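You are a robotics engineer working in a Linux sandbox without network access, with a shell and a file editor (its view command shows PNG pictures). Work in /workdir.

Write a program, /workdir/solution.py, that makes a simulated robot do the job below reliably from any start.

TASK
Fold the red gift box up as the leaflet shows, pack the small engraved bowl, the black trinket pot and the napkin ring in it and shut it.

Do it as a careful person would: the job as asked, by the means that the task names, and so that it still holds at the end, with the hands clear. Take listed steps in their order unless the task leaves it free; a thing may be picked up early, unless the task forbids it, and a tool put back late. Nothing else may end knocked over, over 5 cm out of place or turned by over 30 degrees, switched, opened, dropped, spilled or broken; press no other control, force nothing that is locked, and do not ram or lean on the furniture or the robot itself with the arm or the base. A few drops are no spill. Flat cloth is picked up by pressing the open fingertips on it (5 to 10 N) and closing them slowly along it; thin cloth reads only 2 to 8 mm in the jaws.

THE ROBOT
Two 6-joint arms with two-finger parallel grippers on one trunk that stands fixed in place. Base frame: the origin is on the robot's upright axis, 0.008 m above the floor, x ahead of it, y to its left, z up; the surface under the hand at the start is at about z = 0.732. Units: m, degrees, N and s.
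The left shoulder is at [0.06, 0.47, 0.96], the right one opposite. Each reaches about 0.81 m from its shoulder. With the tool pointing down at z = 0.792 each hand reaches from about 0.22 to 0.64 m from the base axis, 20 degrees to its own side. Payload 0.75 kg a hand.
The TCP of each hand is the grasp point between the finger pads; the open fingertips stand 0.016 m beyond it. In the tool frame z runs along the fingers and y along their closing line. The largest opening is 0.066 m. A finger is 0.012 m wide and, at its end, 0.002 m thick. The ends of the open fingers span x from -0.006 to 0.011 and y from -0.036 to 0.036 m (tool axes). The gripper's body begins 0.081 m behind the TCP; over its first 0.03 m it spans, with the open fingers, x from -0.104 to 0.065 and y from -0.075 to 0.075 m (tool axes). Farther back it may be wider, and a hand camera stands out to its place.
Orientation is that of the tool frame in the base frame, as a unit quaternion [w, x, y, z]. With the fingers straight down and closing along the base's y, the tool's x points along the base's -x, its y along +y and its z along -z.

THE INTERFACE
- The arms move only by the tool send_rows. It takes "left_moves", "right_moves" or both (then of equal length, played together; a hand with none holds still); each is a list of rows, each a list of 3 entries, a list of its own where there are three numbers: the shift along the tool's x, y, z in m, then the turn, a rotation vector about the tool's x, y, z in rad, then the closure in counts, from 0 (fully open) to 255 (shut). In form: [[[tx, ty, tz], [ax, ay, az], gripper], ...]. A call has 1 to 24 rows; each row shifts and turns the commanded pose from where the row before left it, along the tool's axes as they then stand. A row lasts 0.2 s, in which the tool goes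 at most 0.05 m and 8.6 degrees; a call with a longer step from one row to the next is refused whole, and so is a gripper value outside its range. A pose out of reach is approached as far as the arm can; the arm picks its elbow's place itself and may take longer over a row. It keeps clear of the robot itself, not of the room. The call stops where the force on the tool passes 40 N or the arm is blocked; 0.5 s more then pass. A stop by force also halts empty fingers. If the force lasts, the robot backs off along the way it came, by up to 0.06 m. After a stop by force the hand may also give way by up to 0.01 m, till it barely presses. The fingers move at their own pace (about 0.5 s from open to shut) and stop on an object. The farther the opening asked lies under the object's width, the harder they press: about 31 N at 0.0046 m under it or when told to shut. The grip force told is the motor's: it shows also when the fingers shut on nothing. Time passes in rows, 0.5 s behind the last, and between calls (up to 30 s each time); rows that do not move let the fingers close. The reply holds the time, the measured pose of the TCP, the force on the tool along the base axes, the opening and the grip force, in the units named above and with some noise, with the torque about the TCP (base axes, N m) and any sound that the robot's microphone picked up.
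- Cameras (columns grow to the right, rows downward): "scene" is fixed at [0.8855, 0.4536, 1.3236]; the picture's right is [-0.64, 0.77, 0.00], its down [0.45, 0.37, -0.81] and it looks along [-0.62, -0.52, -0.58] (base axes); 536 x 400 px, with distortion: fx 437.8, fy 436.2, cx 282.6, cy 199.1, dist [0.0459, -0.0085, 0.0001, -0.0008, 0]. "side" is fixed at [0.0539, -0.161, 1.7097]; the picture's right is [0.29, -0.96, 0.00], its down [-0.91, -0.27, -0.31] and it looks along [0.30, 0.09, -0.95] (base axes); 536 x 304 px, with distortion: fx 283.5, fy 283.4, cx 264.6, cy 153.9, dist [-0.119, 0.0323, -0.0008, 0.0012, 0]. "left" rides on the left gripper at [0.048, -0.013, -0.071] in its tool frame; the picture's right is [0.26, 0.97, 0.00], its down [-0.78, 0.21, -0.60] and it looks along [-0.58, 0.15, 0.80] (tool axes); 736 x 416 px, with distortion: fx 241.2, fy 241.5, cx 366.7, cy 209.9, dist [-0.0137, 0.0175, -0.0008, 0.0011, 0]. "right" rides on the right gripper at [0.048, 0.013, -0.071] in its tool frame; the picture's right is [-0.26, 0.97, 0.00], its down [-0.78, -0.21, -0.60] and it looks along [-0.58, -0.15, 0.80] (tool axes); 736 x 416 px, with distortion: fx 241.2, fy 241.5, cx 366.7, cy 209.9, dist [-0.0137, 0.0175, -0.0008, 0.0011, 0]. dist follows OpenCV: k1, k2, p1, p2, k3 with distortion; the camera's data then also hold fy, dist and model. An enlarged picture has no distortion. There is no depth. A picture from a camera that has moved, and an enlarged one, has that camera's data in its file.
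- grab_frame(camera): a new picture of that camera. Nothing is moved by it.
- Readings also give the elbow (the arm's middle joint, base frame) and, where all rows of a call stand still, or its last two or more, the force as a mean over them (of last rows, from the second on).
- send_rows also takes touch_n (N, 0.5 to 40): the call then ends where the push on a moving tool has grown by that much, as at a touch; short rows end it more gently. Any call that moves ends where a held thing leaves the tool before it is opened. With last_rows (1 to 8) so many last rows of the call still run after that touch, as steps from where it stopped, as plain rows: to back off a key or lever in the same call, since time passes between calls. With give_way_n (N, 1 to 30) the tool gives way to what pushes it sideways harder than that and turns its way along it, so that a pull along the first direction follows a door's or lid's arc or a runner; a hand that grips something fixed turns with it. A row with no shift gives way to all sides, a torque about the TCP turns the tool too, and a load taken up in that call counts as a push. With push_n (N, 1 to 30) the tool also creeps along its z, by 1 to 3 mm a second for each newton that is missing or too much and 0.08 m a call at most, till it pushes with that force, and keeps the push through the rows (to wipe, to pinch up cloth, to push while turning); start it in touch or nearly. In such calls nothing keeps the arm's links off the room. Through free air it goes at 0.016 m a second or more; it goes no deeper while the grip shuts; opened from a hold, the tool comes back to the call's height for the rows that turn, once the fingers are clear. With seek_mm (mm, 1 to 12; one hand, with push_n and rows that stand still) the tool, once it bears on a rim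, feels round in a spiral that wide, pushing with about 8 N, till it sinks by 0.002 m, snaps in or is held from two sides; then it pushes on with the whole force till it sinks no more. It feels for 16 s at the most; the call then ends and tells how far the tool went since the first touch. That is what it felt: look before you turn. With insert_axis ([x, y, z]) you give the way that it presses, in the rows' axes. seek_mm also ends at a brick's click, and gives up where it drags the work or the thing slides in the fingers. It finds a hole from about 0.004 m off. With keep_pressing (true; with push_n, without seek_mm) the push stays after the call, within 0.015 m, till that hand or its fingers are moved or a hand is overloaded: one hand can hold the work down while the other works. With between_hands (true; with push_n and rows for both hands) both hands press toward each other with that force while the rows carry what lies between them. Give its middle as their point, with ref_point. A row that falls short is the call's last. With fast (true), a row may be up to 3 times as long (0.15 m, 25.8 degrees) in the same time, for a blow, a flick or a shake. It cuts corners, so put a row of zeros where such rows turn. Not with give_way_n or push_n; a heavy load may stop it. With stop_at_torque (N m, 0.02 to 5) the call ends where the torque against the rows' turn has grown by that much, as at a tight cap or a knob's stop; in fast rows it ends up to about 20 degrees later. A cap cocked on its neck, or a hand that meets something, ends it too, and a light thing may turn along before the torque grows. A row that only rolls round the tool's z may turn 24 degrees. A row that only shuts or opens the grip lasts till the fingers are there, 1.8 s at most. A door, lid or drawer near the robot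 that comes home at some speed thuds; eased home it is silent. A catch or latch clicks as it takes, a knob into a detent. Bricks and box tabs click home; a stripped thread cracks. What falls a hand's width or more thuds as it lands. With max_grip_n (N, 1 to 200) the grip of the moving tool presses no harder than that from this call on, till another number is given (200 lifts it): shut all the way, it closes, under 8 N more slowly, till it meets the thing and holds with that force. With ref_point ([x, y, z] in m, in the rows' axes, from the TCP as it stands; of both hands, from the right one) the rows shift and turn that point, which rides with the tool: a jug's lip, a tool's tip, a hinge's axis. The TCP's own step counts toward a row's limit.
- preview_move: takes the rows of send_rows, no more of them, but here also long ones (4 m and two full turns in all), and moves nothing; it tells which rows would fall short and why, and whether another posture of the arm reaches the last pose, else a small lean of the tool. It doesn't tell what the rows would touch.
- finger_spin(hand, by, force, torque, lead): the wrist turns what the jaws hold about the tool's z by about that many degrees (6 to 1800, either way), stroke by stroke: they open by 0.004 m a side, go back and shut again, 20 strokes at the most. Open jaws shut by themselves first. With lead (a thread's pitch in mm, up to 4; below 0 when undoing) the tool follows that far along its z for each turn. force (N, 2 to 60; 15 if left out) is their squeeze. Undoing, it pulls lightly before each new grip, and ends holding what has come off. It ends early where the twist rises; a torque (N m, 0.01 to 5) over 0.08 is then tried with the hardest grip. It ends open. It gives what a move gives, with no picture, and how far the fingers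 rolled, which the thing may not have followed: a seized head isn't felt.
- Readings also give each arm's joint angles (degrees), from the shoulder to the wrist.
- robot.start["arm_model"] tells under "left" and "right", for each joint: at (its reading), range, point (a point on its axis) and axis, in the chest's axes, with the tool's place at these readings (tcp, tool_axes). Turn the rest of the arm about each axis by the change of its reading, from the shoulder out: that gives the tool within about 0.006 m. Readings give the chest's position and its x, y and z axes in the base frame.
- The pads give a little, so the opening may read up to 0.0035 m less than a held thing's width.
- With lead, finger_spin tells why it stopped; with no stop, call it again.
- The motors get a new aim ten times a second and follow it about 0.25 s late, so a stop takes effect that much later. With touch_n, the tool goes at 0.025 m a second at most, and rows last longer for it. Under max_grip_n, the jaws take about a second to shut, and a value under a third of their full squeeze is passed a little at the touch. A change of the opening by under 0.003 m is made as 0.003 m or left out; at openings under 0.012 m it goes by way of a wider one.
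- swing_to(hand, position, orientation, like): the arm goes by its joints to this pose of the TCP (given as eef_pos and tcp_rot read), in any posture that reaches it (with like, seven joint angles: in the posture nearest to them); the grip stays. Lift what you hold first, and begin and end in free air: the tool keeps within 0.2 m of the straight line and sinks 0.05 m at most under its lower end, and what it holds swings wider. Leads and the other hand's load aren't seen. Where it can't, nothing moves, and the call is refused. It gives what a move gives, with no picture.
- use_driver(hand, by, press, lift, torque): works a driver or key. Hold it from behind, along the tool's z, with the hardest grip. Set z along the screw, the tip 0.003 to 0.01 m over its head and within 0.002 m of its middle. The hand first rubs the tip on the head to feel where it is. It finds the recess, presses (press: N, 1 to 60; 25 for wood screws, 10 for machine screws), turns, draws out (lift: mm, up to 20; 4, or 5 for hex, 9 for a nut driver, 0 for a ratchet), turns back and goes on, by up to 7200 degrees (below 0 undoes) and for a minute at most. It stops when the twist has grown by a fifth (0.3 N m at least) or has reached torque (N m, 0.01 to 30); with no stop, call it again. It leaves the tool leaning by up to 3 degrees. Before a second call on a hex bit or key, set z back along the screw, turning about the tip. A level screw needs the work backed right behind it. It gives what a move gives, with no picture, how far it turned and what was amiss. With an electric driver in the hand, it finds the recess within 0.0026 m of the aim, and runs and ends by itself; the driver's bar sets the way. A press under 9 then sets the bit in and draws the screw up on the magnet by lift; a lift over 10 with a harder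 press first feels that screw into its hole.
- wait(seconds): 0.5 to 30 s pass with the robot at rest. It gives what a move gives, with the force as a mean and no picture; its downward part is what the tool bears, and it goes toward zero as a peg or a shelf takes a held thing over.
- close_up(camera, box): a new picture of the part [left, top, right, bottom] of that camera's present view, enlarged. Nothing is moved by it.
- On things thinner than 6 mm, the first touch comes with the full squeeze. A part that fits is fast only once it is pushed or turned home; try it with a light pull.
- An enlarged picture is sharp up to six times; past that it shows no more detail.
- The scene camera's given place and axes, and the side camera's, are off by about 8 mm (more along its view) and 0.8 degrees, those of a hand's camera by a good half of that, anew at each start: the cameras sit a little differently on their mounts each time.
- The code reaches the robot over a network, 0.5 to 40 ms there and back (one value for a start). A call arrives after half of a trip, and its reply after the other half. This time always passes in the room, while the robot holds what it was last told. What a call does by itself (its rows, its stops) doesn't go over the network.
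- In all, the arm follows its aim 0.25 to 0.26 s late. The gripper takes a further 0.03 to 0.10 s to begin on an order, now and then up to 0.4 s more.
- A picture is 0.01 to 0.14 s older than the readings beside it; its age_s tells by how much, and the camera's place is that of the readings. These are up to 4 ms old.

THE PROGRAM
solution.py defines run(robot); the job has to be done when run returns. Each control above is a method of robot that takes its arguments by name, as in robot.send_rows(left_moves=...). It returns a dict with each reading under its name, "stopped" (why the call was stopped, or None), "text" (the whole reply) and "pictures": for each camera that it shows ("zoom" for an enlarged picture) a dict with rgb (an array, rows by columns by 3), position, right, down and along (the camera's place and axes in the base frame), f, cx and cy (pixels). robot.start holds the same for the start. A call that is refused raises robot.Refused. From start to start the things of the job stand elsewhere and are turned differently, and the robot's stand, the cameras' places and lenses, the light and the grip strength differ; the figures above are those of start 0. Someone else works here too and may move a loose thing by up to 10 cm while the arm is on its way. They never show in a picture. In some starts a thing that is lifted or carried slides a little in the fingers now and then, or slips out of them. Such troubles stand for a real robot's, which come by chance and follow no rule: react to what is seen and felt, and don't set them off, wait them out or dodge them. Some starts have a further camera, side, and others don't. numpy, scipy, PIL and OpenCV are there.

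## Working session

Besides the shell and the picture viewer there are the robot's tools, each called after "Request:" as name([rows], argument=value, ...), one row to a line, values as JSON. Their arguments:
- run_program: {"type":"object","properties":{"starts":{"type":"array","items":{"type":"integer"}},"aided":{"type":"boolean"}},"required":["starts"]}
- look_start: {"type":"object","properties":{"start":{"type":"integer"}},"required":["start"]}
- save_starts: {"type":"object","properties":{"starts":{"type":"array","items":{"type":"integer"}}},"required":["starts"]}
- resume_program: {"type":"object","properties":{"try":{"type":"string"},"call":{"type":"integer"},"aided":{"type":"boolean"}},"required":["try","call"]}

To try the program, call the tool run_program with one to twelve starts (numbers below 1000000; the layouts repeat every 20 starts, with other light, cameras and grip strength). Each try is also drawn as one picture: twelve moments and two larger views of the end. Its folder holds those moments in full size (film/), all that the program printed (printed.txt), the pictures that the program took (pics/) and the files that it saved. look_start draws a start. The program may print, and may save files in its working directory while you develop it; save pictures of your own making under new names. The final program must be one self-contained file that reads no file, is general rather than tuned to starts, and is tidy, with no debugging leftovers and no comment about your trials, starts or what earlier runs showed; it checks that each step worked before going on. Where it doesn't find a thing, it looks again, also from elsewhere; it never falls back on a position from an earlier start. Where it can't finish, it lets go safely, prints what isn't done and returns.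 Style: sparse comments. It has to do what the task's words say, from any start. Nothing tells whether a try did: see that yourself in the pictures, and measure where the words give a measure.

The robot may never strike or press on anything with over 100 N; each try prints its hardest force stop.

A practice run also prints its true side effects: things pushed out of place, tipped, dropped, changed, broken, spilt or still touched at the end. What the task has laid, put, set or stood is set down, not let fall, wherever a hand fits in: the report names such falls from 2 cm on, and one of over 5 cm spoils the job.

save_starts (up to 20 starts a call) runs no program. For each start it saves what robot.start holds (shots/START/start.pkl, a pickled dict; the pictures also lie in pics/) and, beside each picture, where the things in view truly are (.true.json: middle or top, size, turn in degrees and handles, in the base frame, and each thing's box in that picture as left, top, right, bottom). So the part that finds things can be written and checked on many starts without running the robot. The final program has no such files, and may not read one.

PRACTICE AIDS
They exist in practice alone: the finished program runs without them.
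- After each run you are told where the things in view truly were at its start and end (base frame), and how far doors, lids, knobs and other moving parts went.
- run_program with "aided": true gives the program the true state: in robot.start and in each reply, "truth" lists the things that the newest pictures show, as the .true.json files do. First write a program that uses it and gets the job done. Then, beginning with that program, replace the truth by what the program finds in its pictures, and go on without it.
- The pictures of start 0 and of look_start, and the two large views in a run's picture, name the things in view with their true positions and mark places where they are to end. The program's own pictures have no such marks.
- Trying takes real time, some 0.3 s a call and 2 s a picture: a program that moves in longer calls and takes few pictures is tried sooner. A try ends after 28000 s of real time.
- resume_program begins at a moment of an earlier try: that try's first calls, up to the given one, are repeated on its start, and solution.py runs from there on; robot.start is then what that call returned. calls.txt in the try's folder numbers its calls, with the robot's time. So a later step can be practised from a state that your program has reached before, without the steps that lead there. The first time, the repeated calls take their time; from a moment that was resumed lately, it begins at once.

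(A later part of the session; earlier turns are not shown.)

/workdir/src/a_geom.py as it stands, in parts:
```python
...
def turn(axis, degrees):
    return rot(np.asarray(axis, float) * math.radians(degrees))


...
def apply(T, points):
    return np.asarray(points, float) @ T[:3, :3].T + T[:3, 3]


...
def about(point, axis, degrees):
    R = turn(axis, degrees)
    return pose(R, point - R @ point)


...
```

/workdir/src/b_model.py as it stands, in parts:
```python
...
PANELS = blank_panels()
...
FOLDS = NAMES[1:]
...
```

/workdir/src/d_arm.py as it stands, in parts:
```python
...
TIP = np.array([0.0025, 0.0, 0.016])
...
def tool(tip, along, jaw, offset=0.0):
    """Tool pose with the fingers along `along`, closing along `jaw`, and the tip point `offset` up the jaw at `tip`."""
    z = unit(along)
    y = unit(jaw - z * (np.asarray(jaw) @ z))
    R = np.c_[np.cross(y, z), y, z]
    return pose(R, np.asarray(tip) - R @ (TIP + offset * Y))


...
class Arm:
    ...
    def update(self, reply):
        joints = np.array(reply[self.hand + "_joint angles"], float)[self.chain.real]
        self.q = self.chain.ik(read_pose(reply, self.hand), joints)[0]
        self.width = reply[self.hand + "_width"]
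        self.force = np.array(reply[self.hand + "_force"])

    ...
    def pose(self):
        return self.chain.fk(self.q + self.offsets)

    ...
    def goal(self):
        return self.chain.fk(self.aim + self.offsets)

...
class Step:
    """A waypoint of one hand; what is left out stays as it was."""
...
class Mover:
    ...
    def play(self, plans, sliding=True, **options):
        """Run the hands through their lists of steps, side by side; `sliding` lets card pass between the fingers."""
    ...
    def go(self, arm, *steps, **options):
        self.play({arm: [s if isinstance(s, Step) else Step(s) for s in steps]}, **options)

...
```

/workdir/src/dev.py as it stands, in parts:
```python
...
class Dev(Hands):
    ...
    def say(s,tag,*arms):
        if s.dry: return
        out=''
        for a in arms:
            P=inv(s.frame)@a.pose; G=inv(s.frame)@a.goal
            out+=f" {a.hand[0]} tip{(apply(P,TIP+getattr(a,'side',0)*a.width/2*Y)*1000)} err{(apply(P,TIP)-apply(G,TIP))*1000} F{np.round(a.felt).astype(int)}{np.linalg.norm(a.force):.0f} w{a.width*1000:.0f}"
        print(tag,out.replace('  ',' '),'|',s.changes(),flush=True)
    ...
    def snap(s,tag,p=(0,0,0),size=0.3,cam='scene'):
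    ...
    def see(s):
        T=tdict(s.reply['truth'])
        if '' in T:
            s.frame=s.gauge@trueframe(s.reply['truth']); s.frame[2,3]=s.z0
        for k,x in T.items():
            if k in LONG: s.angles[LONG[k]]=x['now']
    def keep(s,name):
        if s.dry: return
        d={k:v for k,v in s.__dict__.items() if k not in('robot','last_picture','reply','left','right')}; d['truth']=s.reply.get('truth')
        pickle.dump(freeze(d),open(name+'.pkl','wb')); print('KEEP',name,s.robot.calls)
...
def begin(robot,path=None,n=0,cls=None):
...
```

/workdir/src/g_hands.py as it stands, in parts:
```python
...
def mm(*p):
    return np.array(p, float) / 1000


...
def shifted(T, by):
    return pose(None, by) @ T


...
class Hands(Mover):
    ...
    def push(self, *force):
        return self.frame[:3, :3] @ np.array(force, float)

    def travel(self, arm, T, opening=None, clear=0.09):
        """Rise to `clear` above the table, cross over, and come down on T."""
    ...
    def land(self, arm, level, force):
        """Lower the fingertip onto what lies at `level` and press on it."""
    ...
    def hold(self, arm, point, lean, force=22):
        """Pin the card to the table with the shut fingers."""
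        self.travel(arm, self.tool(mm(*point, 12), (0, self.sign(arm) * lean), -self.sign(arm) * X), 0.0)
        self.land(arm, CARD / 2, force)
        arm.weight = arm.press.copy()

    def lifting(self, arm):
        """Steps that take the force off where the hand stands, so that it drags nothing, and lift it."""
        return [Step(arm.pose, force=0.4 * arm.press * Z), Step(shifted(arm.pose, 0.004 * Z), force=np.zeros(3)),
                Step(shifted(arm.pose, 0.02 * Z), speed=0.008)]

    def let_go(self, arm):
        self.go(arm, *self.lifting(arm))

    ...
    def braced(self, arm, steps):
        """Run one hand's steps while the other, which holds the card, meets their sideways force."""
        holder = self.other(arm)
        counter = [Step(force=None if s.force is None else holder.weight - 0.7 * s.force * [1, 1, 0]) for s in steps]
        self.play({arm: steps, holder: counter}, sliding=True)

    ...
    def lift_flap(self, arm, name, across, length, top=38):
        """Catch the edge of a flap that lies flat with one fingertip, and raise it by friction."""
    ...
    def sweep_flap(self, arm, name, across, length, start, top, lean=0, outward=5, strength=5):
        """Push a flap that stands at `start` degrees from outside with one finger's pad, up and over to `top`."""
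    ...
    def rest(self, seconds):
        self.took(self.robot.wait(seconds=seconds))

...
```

```bash
cd /workdir
cat > src/x.py <<'E'
from dev import *  # BUILD-DROP
def onlid(B,L,r=165.1,off=0):
    b,l=math.radians(B),math.radians(B+L); return np.array([86.5+53.2*math.cos(b)+r*math.cos(l)+off*math.sin(l),53.2*math.sin(b)+r*math.sin(l)-off*math.cos(l)])
def run(robot):
    s=begin(robot,'060*/n',307); L,R=s.left,s.right; L.side=0; R.side=0; s.trace=lambda t:0; s.note=lambda *a:0
    def at(p,lean=None,speed=.008): return Step(s.tool(mm(0,*p),(-8,lean or np.interp(p[1],[20,120],[32,42])),Y),0,None,speed)
    if s.dry: s.frame=pose(turn(Z,0),[.355,-.07,s.z0]); s.angles.update({k:92 for k in FOLDS if k not in('back','lid','tuck','far_wing')}); s.hold(R,(0,180),32)
    for name,ac,ln,top,lean,outw in(('far_wing',.265,.046,150,10,5),('tuck',0.,.0444,144,0,28)):
        if s.lift_flap(L,name,ac,ln)<20: print('nolift'); return
        s.see()
        back=s.sweep_flap(L,name,ac,ln,max(8,s.angles[name]-3),top,lean,outw); s.say('top')
        s.rest(7); s.braced(L,[Step(T,force=np.zeros(3),speed=0.01) for T in back[:-5]]); s.say('back')
    del s.trace,s.note
    s.let_go(R); s.see(); s.hold(R,(0,-15),18); s.see(); w=s.angles['near_wing']-90
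    T=s.tool(mm(-92+25*math.tan(math.radians(w)),205,25),(0,0),-X); tip=apply(T,TIP)
    T=about(tip,s.frame[:3,1],w)@about(tip,s.frame[:3,0],-30)@T
    s.travel(L,T,.026); s.go(L,Step(opening=0.)); s.rest(.5)
    h=apply(s.frame,PANELS['back'][1])
    s.go(L,*[Step(about(h,s.frame[:3,0],B)@T,speed=.008) for B in np.linspace(5,52,8)])
    s.rest(6); s.go(L,*[Step(about(h,s.frame[:3,0],B)@T,speed=.008) for B in (40,28)]); s.go(L,Step(opening=.026)); s.go(L,L.goal@pose(None,-.05*Z)); s.say('off'); s.see()
    s.travel(L,at(onlid(16,0)+[15,-35]).T,0.,clear=.15)
    s.go(L,*[at(onlid(B,l)-[0,35]) for B,l in((18,4),(30,8),(45,10))]); s.say('up',L)
    s.go(L,at(onlid(60,10)-[0,35]),at(onlid(75,14,135,1.6)),at(onlid(88,15,135,1.6))); s.rest(6)
    s.go(L,*[at(onlid(B,l,168)-[0,25]) for B,l in((70,15),(55,10),(35,5))])
    s.phase='close'
    s.let_go(R); s.see(); s.travel(R,s.tool(mm(0,-86,66),(0,-35),X),0.,clear=.07); s.land(R,.0548,14); s.see()
    s.go(L,*[at(onlid(B,l)-[0,d] if d else onlid(B,l,135,1.6)) for B,l,d in((45,8,35),(60,10,35),(75,14,0),(88,17,0))])
    s.go(L,*[at(onlid(88,l+2,130,1.6),lean,.005) for l,lean in((32,45),(45,45),(56,42))]); s.say('cl',L)
    s.let_go(R); s.go(R,s.tool(mm(0,-112,62),(0,-35),X)); s.see(); s.keep('q')
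    for l in(66,74,80):
        s.go(L,at(onlid(88,l+2,130,1.6),38,.004),Step()); s.say(f'cl{l}',L)
    for y in(-94,-88,-83):
        s.go(R,Step(s.tool(mm(0,y,58),(0,-35),X),speed=.002),Step()); s.say(f'in{y}',R,L)
    s.go(R,s.tool(mm(0,-115,62),(0,-35),X))
    for l in(86,90):
        s.go(L,at(onlid(90,l,130,1.6),35,.004),Step()); s.say(f'cl{l}',L)
    s.keep('r')
    for f in(3,7):
        s.go(L,Step(force=-f*Z),Step(),Step()); s.say(f'press{f}',L)
    s.rest(6)
    s.let_go(L); s.go(L,shifted(L.goal,[0,.0,.03])); s.say('off'); s.rest(10); s.say('off')
    s.snap("w", (0, 0.0, 0.04), 0.4)
E
./b [11] | grep -v 'fing=.$' | grep -v ': rbody=..$'
```

```text
11  sweep_flap  : rbody=22 hands=19
11  run  : lplate=25 rbody=22 hands=22
11 rows 598
```

Request:
resume_program(try="060_start11", call=307, aided=true)

```text
start 11: the program ran to its end; ended at 968 s after 72 calls; force stops 0; side effects: bx box lid is still touched; picture: runs/064_start11/film.png
truly, at the start (base frame, m): red gift box middle [0.422, 0.003, 0.742], turned -14.0 degrees; small engraved bowl middle [0.322, -0.313, 0.752], turned -149.0 degrees; red gift box inside top [0.422, 0.005, 0.744], turned -14.0 degrees; black trinket pot middle [0.232, -0.185, 0.752], turned -84.0 degrees; napkin ring middle [0.5, -0.292, 0.753], turned -84.0 degrees; red gift box left side middle [0.303, 0.034, 0.742], turned to 0.0 degrees (shut 90.0, open 0.0); red gift box left front ear middle [0.275, -0.075, 0.742], turned to -0.0 degrees (shut 90.0, open 0.0); red gift box inner wall middle [0.379, -0.164, 0.742], turned to -0.0 degrees (shut 90.0, open 0.0); red gift box left back ear middle [0.331, 0.143, 0.742], turned to 0.0 degrees (shut 90.0, open 0.0); red gift box front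 wall middle [0.394, -0.106, 0.742], turned to -0.0 degrees (shut 90.0, open 0.0); red gift box wall top middle [0.387, -0.135, 0.742], turned to -0.0 degrees (shut 90.0, open 0.0); red gift box back wall middle [0.45, 0.113, 0.742], turned to -0.0 degrees (shut 90.0, open 0.0); red gift box left lid wing middle [0.368, 0.249, 0.742], turned to 0.0 degrees (shut 90.0, open 0.0); red gift box right front ear middle [0.513, -0.136, 0.742], turned to -0.0 degrees (shut 90.0, open 0.0); red gift box right side middle [0.541, -0.027, 0.742], turned to 0.0 degrees (shut 90.0, open 0.0); red gift box lid middle [0.477, 0.218, 0.742], turned to 0.0 degrees (shut 90.0, open 0.0)
truly, at the end (base frame, m): red gift box middle [0.355, -0.068, 0.742], turned 0.0 degrees; small engraved bowl middle [0.322, -0.313, 0.752], turned -149.0 degrees; black trinket pot middle [0.232, -0.185, 0.752], turned -84.0 degrees; napkin ring middle [0.5, -0.292, 0.753], turned -84.0 degrees; red gift box lid flap middle [0.355, -0.151, 0.854], turned to 24.6 degrees (shut 90.0, open 0.0); red gift box wall top middle [0.355, -0.151, 0.795], turned to 89.2 degrees (shut 90.0, open 0.0); red gift box front wall middle [0.355, -0.155, 0.769], turned to 89.5 degrees (shut 90.0, open 0.0); red gift box lid middle [0.355, -0.053, 0.825], turned to 72.9 degrees (shut 90.0, open 0.0); red gift box inner wall middle [0.355, -0.148, 0.769], turned to 90.1 degrees (shut 90.0, open 0.0); red gift box left front ear middle [0.288, -0.151, 0.769], turned to 89.6 degrees (shut 90.0, open 0.0); red gift box right lid wing middle [0.446, -0.064, 0.807], turned to 92.6 degrees (shut 90.0, open 0.0); red gift box left lid wing middle [0.266, -0.064, 0.807], turned to 97.1 degrees (shut 90.0, open 0.0); red gift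 box right side middle [0.452, -0.068, 0.769], turned to 89.3 degrees (shut 90.0, open 0.0); red gift box left side middle [0.258, -0.068, 0.769], turned to 89.3 degrees (shut 90.0, open 0.0); red gift box back wall middle [0.355, 0.021, 0.769], turned to 85.5 degrees (shut 90.0, open 0.0); red gift box right back ear middle [0.423, 0.015, 0.769], turned to 90.1 degrees (shut 90.0, open 0.0)
truly, parts that move: red gift box left side turns from 90 (shut) to 0 (open) degrees: 0 at the start, 0 to 89.4 on the way, 89.3 at the end; red gift box left front ear turns from 90 (shut) to 0 (open) degrees: -0 at the start, -0 to 89.6 on the way, 89.6 at the end; red gift box inner wall turns from 90 (shut) to 0 (open) degrees: -0 at the start, -0 to 90.1 on the way, 90.1 at the end; red gift box left back ear turns from 90 (shut) to 0 (open) degrees: 0 at the start, 0 to 155.1 on the way, 89.6 at the end; red gift box front wall turns from 90 (shut) to 0 (open) degrees: -0 at the start, -0 to 89.5 on the way, 89.5 at the end; red gift box wall top turns from 90 (shut) to 0 (open) degrees: -0 at the start, -0 to 92 on the way, 89.2 at the end; red gift box back wall turns from 90 (shut) to 0 (open) degrees: -0 at the start, -4.3 to 90.6 on the way, 85.5 at the end; red gift box left lid wing turns from 90 (shut) to 0 (open) degrees: 0 at the start, 0 to 97.2 on the way, 97.1 at the end
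top  | F=90 I=88 T=91 box[356,-70,742]y0t0 fBE=96 fS=89 fW=156 nBE=92 nS=89 nW=97
back  | fW=93
top  | K=140 box[355,-71,742]y0t0
back  | K=83
off  | B=15 L=-1 box[354,-73,742]y0t0
up  l tip[ 4.9 221.4 139. ] err[-0.  2.6 0.5] F[-1 -1 1]4 w0 | B=43 L=8 box[355,-74,742]y0t0
cl  l tip[ 5.9 -16.3 130. ] err[1. 2.2 2.1] F[-2 2 -1]9 w0 | B=90 L=53 box[354,-75,743]y0t1
KEEP q 363
cl66  l tip[ 5.8 -27.4 111.2] err[0.9 2.3 3. ] F[ 2 -5 -8]8 w0 | L=62 box[354,-82,742]y0t0
cl74  l tip[ 5.9 -35.  95.6] err[0.9 1.2 4.4] F[ 0 -2 -1]7 w0 | L=70 box[354,-83,742]y0t0
cl80  l tip[ 5.8 -38.7 82.2] err[0.8 0.6 4.2] F[-1 -1 1]9 w0 | K=77 L=77
in-94  r tip[ 0.5 -92.  60.4] err[ 0.5 -2.1 -0.5] F[ 2 7 -8]7 w0 l tip[ 5.6 -38.7 81.7] err[0.7 0.6 3.7] F[ 0 -3 0]8 w0 | I=89 K=75 L=78 T=90 box[355,-77,742]y0t0
in-88  r tip[ 0.7 -86.4 60. ] err[ 0.7 -2.5 -0.9] F[-1 2 -3]7 w0 l tip[ 6. -40.  82.6] err[ 1. -0.6 4.6] F[ 0 -2 -3]5 w0 | I=90 box[355,-71,742]y0t0
in-83  r tip[ -0. -81.1 59.9] err[-0. -2.2 -1. ] F[-1 2 -4]5 w0 l tip[ 6. -40.  82.7] err[ 1.1 -0.6 4.7] F[ 1 -2 -5]3 w0 | K=74 T=89 box[355,-66,742]y0t0
cl86  l tip[ 6.1 -42.6 70.6] err[1.1 0.5 6. ] F[ 0 0 -3]12 w0 | B=91 K=57 L=83
cl90  l tip[ 6.6 -44.9 65.5] err[ 1.7 -1.4 10. ] F[ 0 -2 -1]10 w0 | K=44 L=85 box[355,-68,742]y0t0
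KEEP r 372
press3  l tip[ 6.7 -44.7 63.7] err[ 1.7 -1.2 8.2] F[ 0 -2 -5]7 w0 | B=90 K=37 L=86 box[356,-68,742]y0t0
press7  l tip[ 6.9 -42.4 58. ] err[2. 1.1 2.5] F[ 0 -4 -11]8 w0 | B=88 K=3 L=91 fBE=92
off  | B=86 K=25 L=73 box[355,-68,742]y0t0 fBE=90 nBE=90
off  |
```

```bash
cd /workdir
cp src/x.py src/x_lid.py
python3 - <<'E'
t=open('src/x.py').read()
a=t.index("    s=begin(")
t=t[:a]+"""    s=begin(robot,'064*/q',363); L,R=s.left,s.right; L.side=0; R.side=0
    def at(l,d,lean,f=0,B=87): return Step(s.tool(mm(0,*onlid(B,l+90-B,d,1.6)),(-8,lean),Y),0,-f*Z,.003)
    def tuck(l,K,e=30,B=87):
        a=math.radians(90+l+K); p=onlid(B,l+90-B,163.5)+e*np.array([math.cos(a),math.sin(a)])+3.4*np.array([math.sin(a),-math.cos(a)])
        return Step(s.tool(mm(0,*p),(0,-45),Y),0,None,.003)
    if s.dry: s.frame=pose(turn(Z,0),[.355,-.075,s.z0]); s.angles.update({k:90 for k in FOLDS}); s.angles['lid']=53; s.travel(L,at(56,130,42).T,0.,clear=.2); s.travel(R,s.tool(mm(0,-112,62),(0,-35),X),0.)
    s.phase='close'
    s.go(R,s.tool(mm(0,-130,70),(0,-40),X),s.tool(mm(0,-130,70),(0,-45),Y),s.tool(mm(0,-85,62),(0,-45),Y)); s.land(R,.0548,10); s.say('hold',R)
    s.go(L,at(57,90,38,1),at(60,50,35,2),Step()); s.say('slid',L)
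    s.let_go(R); s.go(R,s.tool(mm(0,-110,85),(0,-45),Y)); s.see()
    s.go(L,at(68,50,35,3),Step()); s.say('68',L); s.see(); s.keep('r')
    for K in(75,90,104): s.go(R,tuck(68,K),Step()); s.say(f'K{K}',R)
    for l,K in((73,104),(77,102)): s.play({R:[tuck(l,K),Step()],L:[at(l,50,35,3),Step()]}); s.say(f'l{l}',R,L)
    s.go(L,at(80,50,35,5),Step()); s.say('80',L)
    s.go(R,s.tool(mm(0,-115,66),(0,-45),Y)); s.say('out')
    for f in(4,9,14):
        s.go(L,at(90,50,35,f,90),Step(),Step()); s.say(f'press{f}',L)
    s.keep('s')
    s.rest(6)
    s.let_go(L); s.go(L,shifted(L.goal,[0,.0,.03])); s.say('off'); s.rest(10); s.say('off')
    s.snap("w", (0, 0.0, 0.04), 0.4)
"""
open('src/x.py','w').write(t)
E
./b [11] | grep -v 'fing=.$' | grep -v ': rbody=..$'
```

```text
11 rows 161
```

Request:
resume_program(try="064_start11", call=363, aided=true)

```text
start 11: the program ran to its end; ended at 984 s after 22 calls; force stops 0; side effects: bx box roll is still touched; bx box lid is still touched; picture: runs/065_start11/film.png
truly, at the start (base frame, m): red gift box middle [0.422, 0.003, 0.742], turned -14.0 degrees; small engraved bowl middle [0.322, -0.313, 0.752], turned -149.0 degrees; red gift box inside top [0.422, 0.005, 0.744], turned -14.0 degrees; black trinket pot middle [0.232, -0.185, 0.752], turned -84.0 degrees; napkin ring middle [0.5, -0.292, 0.753], turned -84.0 degrees; red gift box left side middle [0.303, 0.034, 0.742], turned to 0.0 degrees (shut 90.0, open 0.0); red gift box left front ear middle [0.275, -0.075, 0.742], turned to -0.0 degrees (shut 90.0, open 0.0); red gift box inner wall middle [0.379, -0.164, 0.742], turned to -0.0 degrees (shut 90.0, open 0.0); red gift box left back ear middle [0.331, 0.143, 0.742], turned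 to 0.0 degrees (shut 90.0, open 0.0); red gift box front wall middle [0.394, -0.106, 0.742], turned to -0.0 degrees (shut 90.0, open 0.0); red gift box wall top middle [0.387, -0.135, 0.742], turned to -0.0 degrees (shut 90.0, open 0.0); red gift box back wall middle [0.45, 0.113, 0.742], turned to -0.0 degrees (shut 90.0, open 0.0); red gift box left lid wing middle [0.368, 0.249, 0.742], turned to 0.0 degrees (shut 90.0, open 0.0); red gift box right front ear middle [0.513, -0.136, 0.742], turned to -0.0 degrees (shut 90.0, open 0.0); red gift box right side middle [0.541, -0.027, 0.742], turned to 0.0 degrees (shut 90.0, open 0.0); red gift box lid middle [0.477, 0.218, 0.742], turned to 0.0 degrees (shut 90.0, open 0.0)
truly, at the end (base frame, m): red gift box middle [0.355, -0.16, 0.748], turned -1.0 degrees; small engraved bowl middle [0.322, -0.313, 0.752], turned -149.0 degrees; red gift box inside top [0.355, -0.158, 0.749], turned -1.0 degrees; black trinket pot middle [0.231, -0.185, 0.752], turned -85.0 degrees; napkin ring middle [0.5, -0.292, 0.753], turned -84.0 degrees; red gift box wall top middle [0.353, -0.239, 0.806], turned to 91.6 degrees (shut 90.0, open 0.0); red gift box lid middle [0.356, -0.089, 0.864], turned to 51.1 degrees (shut 90.0, open 0.0); red gift box front wall middle [0.353, -0.244, 0.78], turned to 89.5 degrees (shut 90.0, open 0.0); red gift box inner wall middle [0.353, -0.237, 0.78], turned to 87.6 degrees (shut 90.0, open 0.0); red gift box right lid wing middle [0.447, -0.11, 0.857], turned to 92.6 degrees (shut 90.0, open 0.0); red gift box lid flap middle [0.355, -0.146, 0.928], turned to 83.3 degrees (shut 90.0, open 0.0); red gift box left lid wing middle [0.266, -0.107, 0.857], turned to 97.0 degrees (shut 90.0,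 open 0.0); red gift box back wall middle [0.356, -0.062, 0.767], turned to 69.7 degrees (shut 90.0, open 0.0); red gift box right back ear middle [0.424, -0.076, 0.769], turned to 89.6 degrees (shut 90.0, open 0.0); red gift box left back ear middle [0.289, -0.073, 0.769], turned to 89.5 degrees (shut 90.0, open 0.0); red gift box right side middle [0.452, -0.159, 0.775], turned to 89.4 degrees (shut 90.0, open 0.0)
truly, parts that move: red gift box left side turns from 90 (shut) to 0 (open) degrees: 0 at the start, 0 to 89.4 on the way, 89.4 at the end; red gift box left front ear turns from 90 (shut) to 0 (open) degrees: -0 at the start, -0 to -0 on the way, -0 at the end; red gift box inner wall turns from 90 (shut) to 0 (open) degrees: -0 at the start, -0 to 88.3 on the way, 87.6 at the end; red gift box left back ear turns from 90 (shut) to 0 (open) degrees: 0 at the start, 0 to 102 on the way, 89.5 at the end; red gift box front wall turns from 90 (shut) to 0 (open) degrees: -0 at the start, -0 to 90.5 on the way, 89.5 at the end; red gift box wall top turns from 90 (shut) to 0 (open) degrees: -0 at the start, -0 to 91.6 on the way, 91.6 at the end; red gift box back wall turns from 90 (shut) to 0 (open) degrees: -0 at the start, -0 to 90.9 on the way, 69.7 at the end; red gift box left lid wing turns from 90 (shut) to 0 (open) degrees: 0 at the start, 0 to 97.2 on the way, 97 at the end
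hold  r tip[ -0.6 -84.5 55.1] err[-0.6 0.5 0.3] F[ 1 0 -7]19 w0 | B=90 F=90 I=88 K=83 L=52 T=91 box[354,-79,742]y0t0 fBE=96 fS=89 fW=93 nBE=92 nS=89 nW=97
slid  l tip[ 4.8 48.5 83.4] err[-0.2 1.8 3.2] F[-1 3 0]7 w0 | L=51
68  l tip[10.5 55.1 71.2] err[ 5.6 11.5 -2.8] F[ 1 -12 -13]22 w0 | B=91 L=70 box[357,-124,758]y-1t10 fBE=102 nBE=102
KEEP r 370
K75  r tip[ -3.2 -83.5 91.3] err[-3.2 -0.4 -1.2] F[1 0 0]6 w0 | B=88 box[353,-137,762]y-1t13 fBE=96 nBE=92
K90  r tip[ -2.4 -79.6 85.8] err[-2.4 -2.9 -2. ] F[ 1 4 -3]9 w0 | B=90 box[354,-132,758]y-1t11
K104  r tip[ 0.2 -77.7 80.4] err[ 0.2 -7.9 -4.8] F[ 2 13 -8]14 w0 | B=91 K=84 box[357,-128,756]y-1t9 nBE=94
l73  r tip[ 2.2 -80.5 66.8] err[ 2.2 -8.5 -4.3] F[ 1 10 -6]9 w0 l tip[ 8.2 50.4 68.8] err[ 3.2 8.4 -1.2] F[ 2 -10 -14]17 w0 | K=93 L=72 box[360,-125,749]y-2t4 fBE=98 nBE=98
l77  r tip[ 2.1 -81.1 56.3] err[ 2.1 -7.2 -3.7] F[ 2 10 -6]7 w0 l tip[ 8.5 48.1 67. ] err[3.5 7.1 0.4] F[ 1 -9 -9]14 w0 | L=73 box[360,-122,743]y-2t0
80  l tip[ 8.4 47.2 66.7] err[3.5 6.8 2.6] F[ 1 -9 -12]21 w0 | L=72 box[360,-122,742]y-2t0 fBE=100 nBE=100
out  | B=86 F=89 K=84 L=75 T=92 box[354,-157,748]y-1t4 fBE=89 nBE=89
press4  l tip[ 2.3 36.7 61.5] err[-2.6 0.2 6. ] F[-1 3 2]12 w0 | B=90 K=88 L=72 box[354,-158,748]y-1t4 fBE=90 nBE=90
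press9  l tip[ 2.3 36.9 61.3] err[-2.6 0.3 5.8] F[ 1 -2 -10]16 w0 | L=73
press14  l tip[ 2.7 37.6 61. ] err[-2.3 1.1 5.5] F[ 2 -5 -18]20 w0 | B=89 K=89 L=75 box[354,-159,748]y-1t4
KEEP s 380
off  | B=70 F=90 K=83 L=51 box[355,-160,748]y-1t4
off  |
```

```bash
cd /workdir
python3 - <<'E'
t=open('src/x.py').read()
a=t.index("    s.go(L,at(57,90"); b=t.index("    for l,K in((73")
t=t[:a]+"""    s.see(); s.go(L,at(62,110,38,1),at(67,60,35,3),Step()); s.say('slid',L)
    s.go(R,*s.lifting(R)[:2],s.tool(mm(0,-97,62),(0,-45),Y),s.tool(mm(0,-95,82),(0,-45),Y)); s.say('free'); s.see(); s.keep('r')
    for K in(90,104): s.go(R,tuck(67,K),Step()); s.say(f'K{K}',R)
"""+t[b:].replace(",50,35",",60,35")
t=t.replace("e=30,B=87","e=32,B=88").replace("f=0,B=87","f=0,B=88").replace("(0,-45),Y),0,None,.003)","(0,-45),Y),0,s.push(0,2.5,0),.003)").replace("s.go(R,s.tool(mm(0,-115,66),(0,-45),Y))","s.go(R,Step(s.tool(mm(0,-115,66),(0,-45),Y),force=np.zeros(3)))")
open('src/x.py','w').write(t)
E
./b [11] | grep -v 'fing=.$' | grep -v ': rbody=..$'
```

```text
11 rows 147
```

Request:
resume_program(try="064_start11", call=363, aided=true)

```text
start 11: the program ran to its end; ended at 977 s after 19 calls; force stops 0; side effects: bx box roll is still touched; bx box lid is still touched; picture: runs/066_start11/film.png
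truly, at the start (base frame, m): red gift box middle [0.422, 0.003, 0.742], turned -14.0 degrees; small engraved bowl middle [0.322, -0.313, 0.752], turned -149.0 degrees; red gift box inside top [0.422, 0.005, 0.744], turned -14.0 degrees; black trinket pot middle [0.232, -0.185, 0.752], turned -84.0 degrees; napkin ring middle [0.5, -0.292, 0.753], turned -84.0 degrees; red gift box left side middle [0.303, 0.034, 0.742], turned to 0.0 degrees (shut 90.0, open 0.0); red gift box left front ear middle [0.275, -0.075, 0.742], turned to -0.0 degrees (shut 90.0, open 0.0); red gift box inner wall middle [0.379, -0.164, 0.742], turned to -0.0 degrees (shut 90.0, open 0.0); red gift box left back ear middle [0.331, 0.143, 0.742], turned to 0.0 degrees (shut 90.0, open 0.0); red gift box front wall middle [0.394, -0.106, 0.742], turned to -0.0 degrees (shut 90.0, open 0.0); red gift box wall top middle [0.387, -0.135, 0.742], turned to -0.0 degrees (shut 90.0, open 0.0); red gift box back wall middle [0.45, 0.113, 0.742], turned to -0.0 degrees (shut 90.0, open 0.0); red gift box left lid wing middle [0.368, 0.249, 0.742], turned to 0.0 degrees (shut 90.0, open 0.0); red gift box right front ear middle [0.513, -0.136, 0.742], turned to -0.0 degrees (shut 90.0, open 0.0); red gift box right side middle [0.541, -0.027, 0.742], turned to 0.0 degrees (shut 90.0, open 0.0); red gift box lid middle [0.477, 0.218, 0.742], turned to 0.0 degrees (shut 90.0, open 0.0)
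truly, at the end (base frame, m): red gift box middle [0.351, -0.134, 0.748], turned -1.0 degrees; small engraved bowl middle [0.322, -0.313, 0.752], turned -149.0 degrees; red gift box inside top [0.351, -0.132, 0.75], turned -1.0 degrees; black trinket pot middle [0.226, -0.188, 0.752], turned -91.0 degrees; napkin ring middle [0.5, -0.292, 0.753], turned -84.0 degrees; red gift box wall top middle [0.349, -0.214, 0.806], turned to 91.7 degrees (shut 90.0, open 0.0); red gift box lid middle [0.352, -0.074, 0.86], turned to 54.5 degrees (shut 90.0, open 0.0); red gift box front wall middle [0.349, -0.219, 0.78], turned to 89.5 degrees (shut 90.0, open 0.0); red gift box inner wall middle [0.349, -0.212, 0.78], turned to 87.5 degrees (shut 90.0, open 0.0); red gift box lid flap middle [0.351, -0.139, 0.917], turned to 83.4 degrees (shut 90.0, open 0.0); red gift box right lid wing middle [0.443, -0.096, 0.852], turned to 92.6 degrees (shut 90.0, open 0.0); red gift box left lid wing middle [0.262, -0.091, 0.851], turned to 96.9 degrees (shut 90.0, open 0.0); red gift box back wall middle [0.354, -0.038, 0.768], turned to 73.0 degrees (shut 90.0, open 0.0); red gift box right back ear middle [0.421, -0.051, 0.77], turned to 89.7 degrees (shut 90.0, open 0.0); red gift box left back ear middle [0.286, -0.047, 0.769], turned to 89.5 degrees (shut 90.0, open 0.0); red gift box right side middle [0.448, -0.135, 0.775], turned to 89.4 degrees (shut 90.0, open 0.0)
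truly, parts that move: red gift box left side turns from 90 (shut) to 0 (open) degrees: 0 at the start, 0 to 89.4 on the way, 89.4 at the end; red gift box left front ear turns from 90 (shut) to 0 (open) degrees: -0 at the start, -0 to -0 on the way, -0 at the end; red gift box inner wall turns from 90 (shut) to 0 (open) degrees: -0 at the start, -0 to 88.3 on the way, 87.5 at the end; red gift box left back ear turns from 90 (shut) to 0 (open) degrees: 0 at the start, 0 to 102.5 on the way, 89.5 at the end; red gift box front wall turns from 90 (shut) to 0 (open) degrees: -0 at the start, -0 to 90.5 on the way, 89.5 at the end; red gift box wall top turns from 90 (shut) to 0 (open) degrees: -0 at the start, -0 to 91.7 on the way, 91.7 at the end; red gift box back wall turns from 90 (shut) to 0 (open) degrees: -0 at the start, -0 to 90.9 on the way, 73 at the end; red gift box left lid wing turns from 90 (shut) to 0 (open) degrees: 0 at the start, 0 to 97.1 on the way, 96.9 at the end
hold  r tip[ -0.5 -84.3 55.5] err[-0.5 0.7 0.7] F[ 2 1 -8]20 w0 | B=90 F=90 I=88 K=83 L=52 T=91 box[354,-79,742]y0t0 fBE=96 fS=89 fW=93 nBE=92 nS=89 nW=97
slid  l tip[ 3.7 35.9 79.9] err[-1.3 2.1 1.1] F[-4 8 15]8 w0 | L=62
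free  | L=65 box[354,-99,757]y-1t10
KEEP r 368
K90  r tip[ -1.7 -76.2 90.2] err[-1.7 1.6 1.3] F[1 0 1]7 w0 | L=64 box[353,-104,761]y-1t13
K104  r tip[ -0.7 -70.6 86.7] err[-0.7 -0.  0.7] F[ 0 4 -3]8 w0 | B=91 L=65 box[354,-98,759]y-2t11
l73  r tip[ 0.9 -79.4 65.3] err[ 0.9 -6.3 -3.9] F[ 2 11 -6]10 w0 l tip[ 8.1 39.3 72.8] err[ 3.2 7.8 -0.1] F[ 0 -8 -6]18 w0 | K=93 L=72 box[356,-98,748]y-2t4 fBE=98 nBE=98
l77  r tip[ 1.2 -80.  55. ] err[ 1.2 -5.1 -3. ] F[ 2 10 -5]7 w0 l tip[ 9.2 35.4 70.9] err[4.2 5.2 2. ] F[-1 -5 -2]12 w0 | K=94 box[357,-96,742]y-2t0 fBE=99 nBE=99
80  l tip[ 9.8 34.3 70.9] err[4.9 4.8 5.1] F[-1 -5 -4]18 w0 | fBE=103 nBE=102
out  | B=86 F=89 K=88 L=78 T=92 box[351,-131,748]y-1t4 fBE=89 nBE=89
press4  l tip[ 2.1 23.8 65.7] err[-2.9 -2.7 10.2] F[ 1 0 -3]17 w0 | B=90 K=93 L=74 box[351,-133,748]y-1t4 fBE=90 nBE=90
press9  l tip[ 2.2 24. 65.6] err[-2.8 -2.5 10.1] F[-1 3 1]19 w0 | 
press14  l tip[ 2.2 24.4 65.6] err[-2.8 -2.1 10.1] F[ 1 -2 -11]26 w0 | K=92
KEEP s 377
off  | B=73 F=90 K=83 L=54 box[351,-134,748]y-1t4
off  |
```

```bash
cd /workdir && tail -20 runs/066_start11/calls.txt | tr '\n' ' '; python3 -c "
import cv2,glob,numpy as np
fs=sorted(glob.glob('runs/066_start11/film/*.png')); print([f[-11:-4] for f in fs])
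seen=[];ims=[]
for f in fs:
    t=f.split('_')[-1]
    if t in seen: continue
    seen.append(t); a=cv2.imread(f)[30:230,250:500]; a=cv2.resize(a,None,fx=2,fy=2); cv2.putText(a,t,(5,20),0,.6,(0,255,255),2); ims.append(a)
cv2.imwrite('/tmp/a.png',np.hstack(ims[:4]))"
```

```text
363 931.8 s send_rows 364 935.5 s send_rows 365 937.1 s send_rows 366 942.4 s send_rows 367 943.4 s send_rows 368 944.7 s send_rows 369 946.0 s send_rows 370 947.4 s send_rows 371 949.7 s send_rows 372 951.2 s send_rows 373 952.4 s send_rows 374 953.3 s send_rows 375 955.0 s send_rows 376 956.2 s send_rows 377 957.3 s send_rows 378 963.9 s wait 379 965.4 s send_rows 380 966.3 s send_rows 381 976.9 s wait 382 976.9 s close_up ['00_931s', '01_931s', '02_931s', '03_931s', '04_931s', '05_931s', '06_977s', '07_977s', '08_977s', '09_977s', '10_977s', '11_977s']
```

View /tmp/a.png

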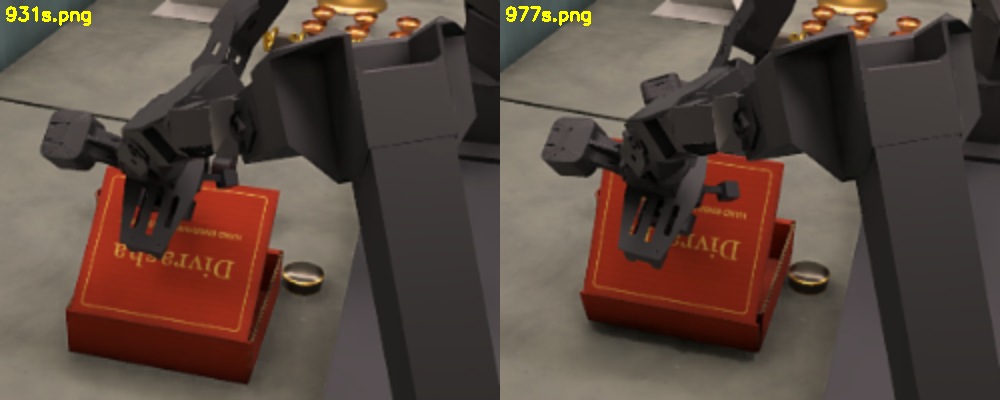

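```bash
cd /workdir
python3 - <<'E'
t=open('src/x.py').read()
t=t.replace("s.go(R,s.tool(mm(0,-130,70),(0,-40),X),s.tool(mm(0,-130,70),(0,-45),Y),s.tool(mm(0,-85,62),(0,-45),Y))","s.go(R,s.tool(mm(0,-89,62),(0,-35),X))")
t=t.replace("s.tool(mm(0,-97,62),(0,-45),Y),s.tool(mm(0,-95,82),(0,-45),Y)","s.tool(mm(0,-106,62),(0,-35),X),s.tool(mm(0,-104,82),(0,-22),X)")
t=t.replace("+3.4*np.array","+1.6*np.array").replace("return Step(s.tool(mm(0,*p),(0,-45),Y)","return Step(s.tool(mm(0,*(p-[9.3,3.7])),(0,-22),X)").replace("s.tool(mm(0,-115,66),(0,-45),Y)","s.tool(mm(0,-115,66),(0,-22),X)").replace("e=32","e=30")
open('src/x.py','w').write(t)
E
./b [11] | grep -v 'fing=.$' | grep -v ': rbody=..$'
```

```text
11 close run  : rbody=5
11 rows 133
```

Request:
resume_program(try="064_start11", call=363, aided=true)

```text
start 11: the program ran to its end; ended at 974 s after 19 calls; force stops 0; side effects: none; picture: runs/067_start11/film.png
truly, at the start (base frame, m): red gift box middle [0.422, 0.003, 0.742], turned -14.0 degrees; small engraved bowl middle [0.322, -0.313, 0.752], turned -149.0 degrees; red gift box inside top [0.422, 0.005, 0.744], turned -14.0 degrees; black trinket pot middle [0.232, -0.185, 0.752], turned -84.0 degrees; napkin ring middle [0.5, -0.292, 0.753], turned -84.0 degrees; red gift box left side middle [0.303, 0.034, 0.742], turned to 0.0 degrees (shut 90.0, open 0.0); red gift box left front ear middle [0.275, -0.075, 0.742], turned to -0.0 degrees (shut 90.0, open 0.0); red gift box inner wall middle [0.379, -0.164, 0.742], turned to -0.0 degrees (shut 90.0, open 0.0); red gift box left back ear middle [0.331, 0.143, 0.742], turned to 0.0 degrees (shut 90.0, open 0.0); red gift box front wall middle [0.394, -0.106, 0.742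], turned to -0.0 degrees (shut 90.0, open 0.0); red gift box wall top middle [0.387, -0.135, 0.742], turned to -0.0 degrees (shut 90.0, open 0.0); red gift box back wall middle [0.45, 0.113, 0.742], turned to -0.0 degrees (shut 90.0, open 0.0); red gift box left lid wing middle [0.368, 0.249, 0.742], turned to 0.0 degrees (shut 90.0, open 0.0); red gift box right front ear middle [0.513, -0.136, 0.742], turned to -0.0 degrees (shut 90.0, open 0.0); red gift box right side middle [0.541, -0.027, 0.742], turned to 0.0 degrees (shut 90.0, open 0.0); red gift box lid middle [0.477, 0.218, 0.742], turned to 0.0 degrees (shut 90.0, open 0.0)
truly, at the end (base frame, m): red gift box middle [0.353, -0.08, 0.742], turned 0.0 degrees; small engraved bowl middle [0.322, -0.313, 0.752], turned -149.0 degrees; black trinket pot middle [0.232, -0.185, 0.752], turned -84.0 degrees; napkin ring middle [0.5, -0.292, 0.753], turned -84.0 degrees; red gift box wall top middle [0.353, -0.163, 0.795], turned to 90.9 degrees (shut 90.0, open 0.0); red gift box front wall middle [0.353, -0.167, 0.769], turned to 89.5 degrees (shut 90.0, open 0.0); red gift box inner wall middle [0.353, -0.16, 0.769], turned to 88.3 degrees (shut 90.0, open 0.0); red gift box lid flap middle [0.353, -0.155, 0.77], turned to 86.2 degrees (shut 90.0, open 0.0); red gift box lid middle [0.353, -0.073, 0.793], turned to 93.5 degrees (shut 90.0, open 0.0); red gift box back wall middle [0.354, 0.008, 0.769], turned to 87.7 degrees (shut 90.0, open 0.0); red gift box right back ear middle [0.421, 0.003, 0.769], turned to 89.7 degrees (shut 90.0, open 0.0); red gift box left back ear middle [0.286, 0.004, 0.769], turned to 89.5 degrees (shut 90.0, open 0.0); red gift box right lid wing middle [0.445, -0.076, 0.773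], turned to 92.4 degrees (shut 90.0, open 0.0); red gift box left lid wing middle [0.264, -0.075, 0.773], turned to 96.5 degrees (shut 90.0, open 0.0); red gift box right side middle [0.45, -0.08, 0.769], turned to 89.6 degrees (shut 90.0, open 0.0); red gift box left side middle [0.257, -0.079, 0.769], turned to 89.6 degrees (shut 90.0, open 0.0)
truly, parts that move: red gift box left side turns from 90 (shut) to 0 (open) degrees: 0 at the start, 0 to 89.6 on the way, 89.6 at the end; red gift box left front ear turns from 90 (shut) to 0 (open) degrees: -0 at the start, -0 to -0 on the way, -0 at the end; red gift box inner wall turns from 90 (shut) to 0 (open) degrees: -0 at the start, -0 to 88.3 on the way, 88.3 at the end; red gift box left back ear turns from 90 (shut) to 0 (open) degrees: 0 at the start, 0 to 93.1 on the way, 89.5 at the end; red gift box front wall turns from 90 (shut) to 0 (open) degrees: -0 at the start, -0 to 89.5 on the way, 89.5 at the end; red gift box wall top turns from 90 (shut) to 0 (open) degrees: -0 at the start, -0 to 90.9 on the way, 90.9 at the end; red gift box back wall turns from 90 (shut) to 0 (open) degrees: -0 at the start, -0 to 90.5 on the way, 87.7 at the end; red gift box left lid wing turns from 90 (shut) to 0 (open) degrees: 0 at the start, 0 to 97.1 on the way, 96.5 at the end
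hold  r tip[ 0.2 -84.8 57. ] err[ 0.2 0.1 -0.7] F[ -1  1 -14]18 w0 | B=90 F=90 I=88 K=83 L=52 T=91 box[354,-79,742]y0t0 fBE=96 fS=89 fW=93 nBE=92 nS=89 nW=97
slid  l tip[ 2.7 35.6 79.9] err[-2.2 1.9 1.1] F[-4 9 12]7 w0 | L=63
free  | 
KEEP r 368
K90  r tip[ -0.6 -78.5 88.1] err[-0.6 1.6 -0.1] F[ 0 2 -1]3 w0 | K=102 L=59 box[355,-81,742]y0t0
K104  r tip[ -0.6 -72.2 86.4] err[-0.6 0.9 0.6] F[ 1 4 -8]7 w0 | K=110
l73  r tip[ -0.1 -74.  70.1] err[-0.1 1.8 0.8] F[ 1 2 -5]3 w0 l tip[ 3.4 34.1 71.4] err[-1.5 2.6 -1.6] F[-2 2 3]7 w0 | B=86 K=113 L=76 fBE=92
l77  r tip[ -0.2 -76.4 58.2] err[-0.2 1.4 0.1] F[ 1 2 -4]3 w0 l tip[ 3.6 32.9 68. ] err[-1.3 2.7 -1. ] F[-2 2 4]7 w0 | B=87 K=111 L=80 fBE=90 fW=92 nBE=90
80  l tip[ 3.1 32.3 64.5] err[-1.8 2.7 -1.4] F[ 0 -2 -7]9 w0 | K=113 L=83 box[354,-80,742]y0t0 nBE=89
out  | K=91 L=87 box[354,-81,742]y0t0 fBE=89
press4  l tip[ 2.2 29.6 53.4] err[-2.7 3.1 -2.1] F[-1 0 0]10 w0 | B=90 K=88 L=92 fBE=93 fS=90 nBE=93 nS=90 nW=96
press9  l tip[ 2.2 29.5 53.3] err[-2.7 3. -2.2] F[-2 1 0]14 w0 | 
press14  l tip[ 2.3 29.7 53.2] err[-2.7 3.2 -2.3] F[ 0 -2 -12]16 w0 | 
KEEP s 377
off  | B=88 K=86 L=94 box[353,-80,742]y0t0 fBE=90 nBE=90
off  |
```

```bash
cd /workdir && cp src/x.py src/x_close.py
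python3 - <<'E'
import json,glob,cv2,numpy as np
rows=[]
for n in list(range(20)):
    best={}
    for f in glob.glob(f'shots/{n}/pics/*.true.json'):
        for t in json.load(open(f))['things']:
            if 'gift' in t['name']: continue
            b=t['box']; a=(b[2]-b[0])*(b[3]-b[1])
            if a>best.get(t['name'],(0,))[0]: best[t['name']]=(a,f.replace('.true.json','.png'),b,t)
    col=[]
    if len(best)!=3: print(n,list(best))
    for k in('small engraved bowl','black trinket pot','napkin ring'):
        if k not in best: col.append(np.zeros((90,90,3),'uint8')); continue
        _,f,b,t=best[k]; im=cv2.imread(f); c=((b[0]+b[2])/2,(b[1]+b[3])/2); w=int(max(b[2]-b[0],b[3]-b[1])*1.7)
        col.append(cv2.resize(cv2.getRectSubPix(im,(w,w),c),(90,90),interpolation=cv2.INTER_CUBIC))
    rows.append(np.vstack(col))
cv2.imwrite('/tmp/a.png',np.vstack([np.hstack(rows[:10]),np.hstack(rows[10:])]))
E
```

```text
Traceback (most recent call last):
  File "<stdin>", line 8, in <module>
KeyError: 'box'
```

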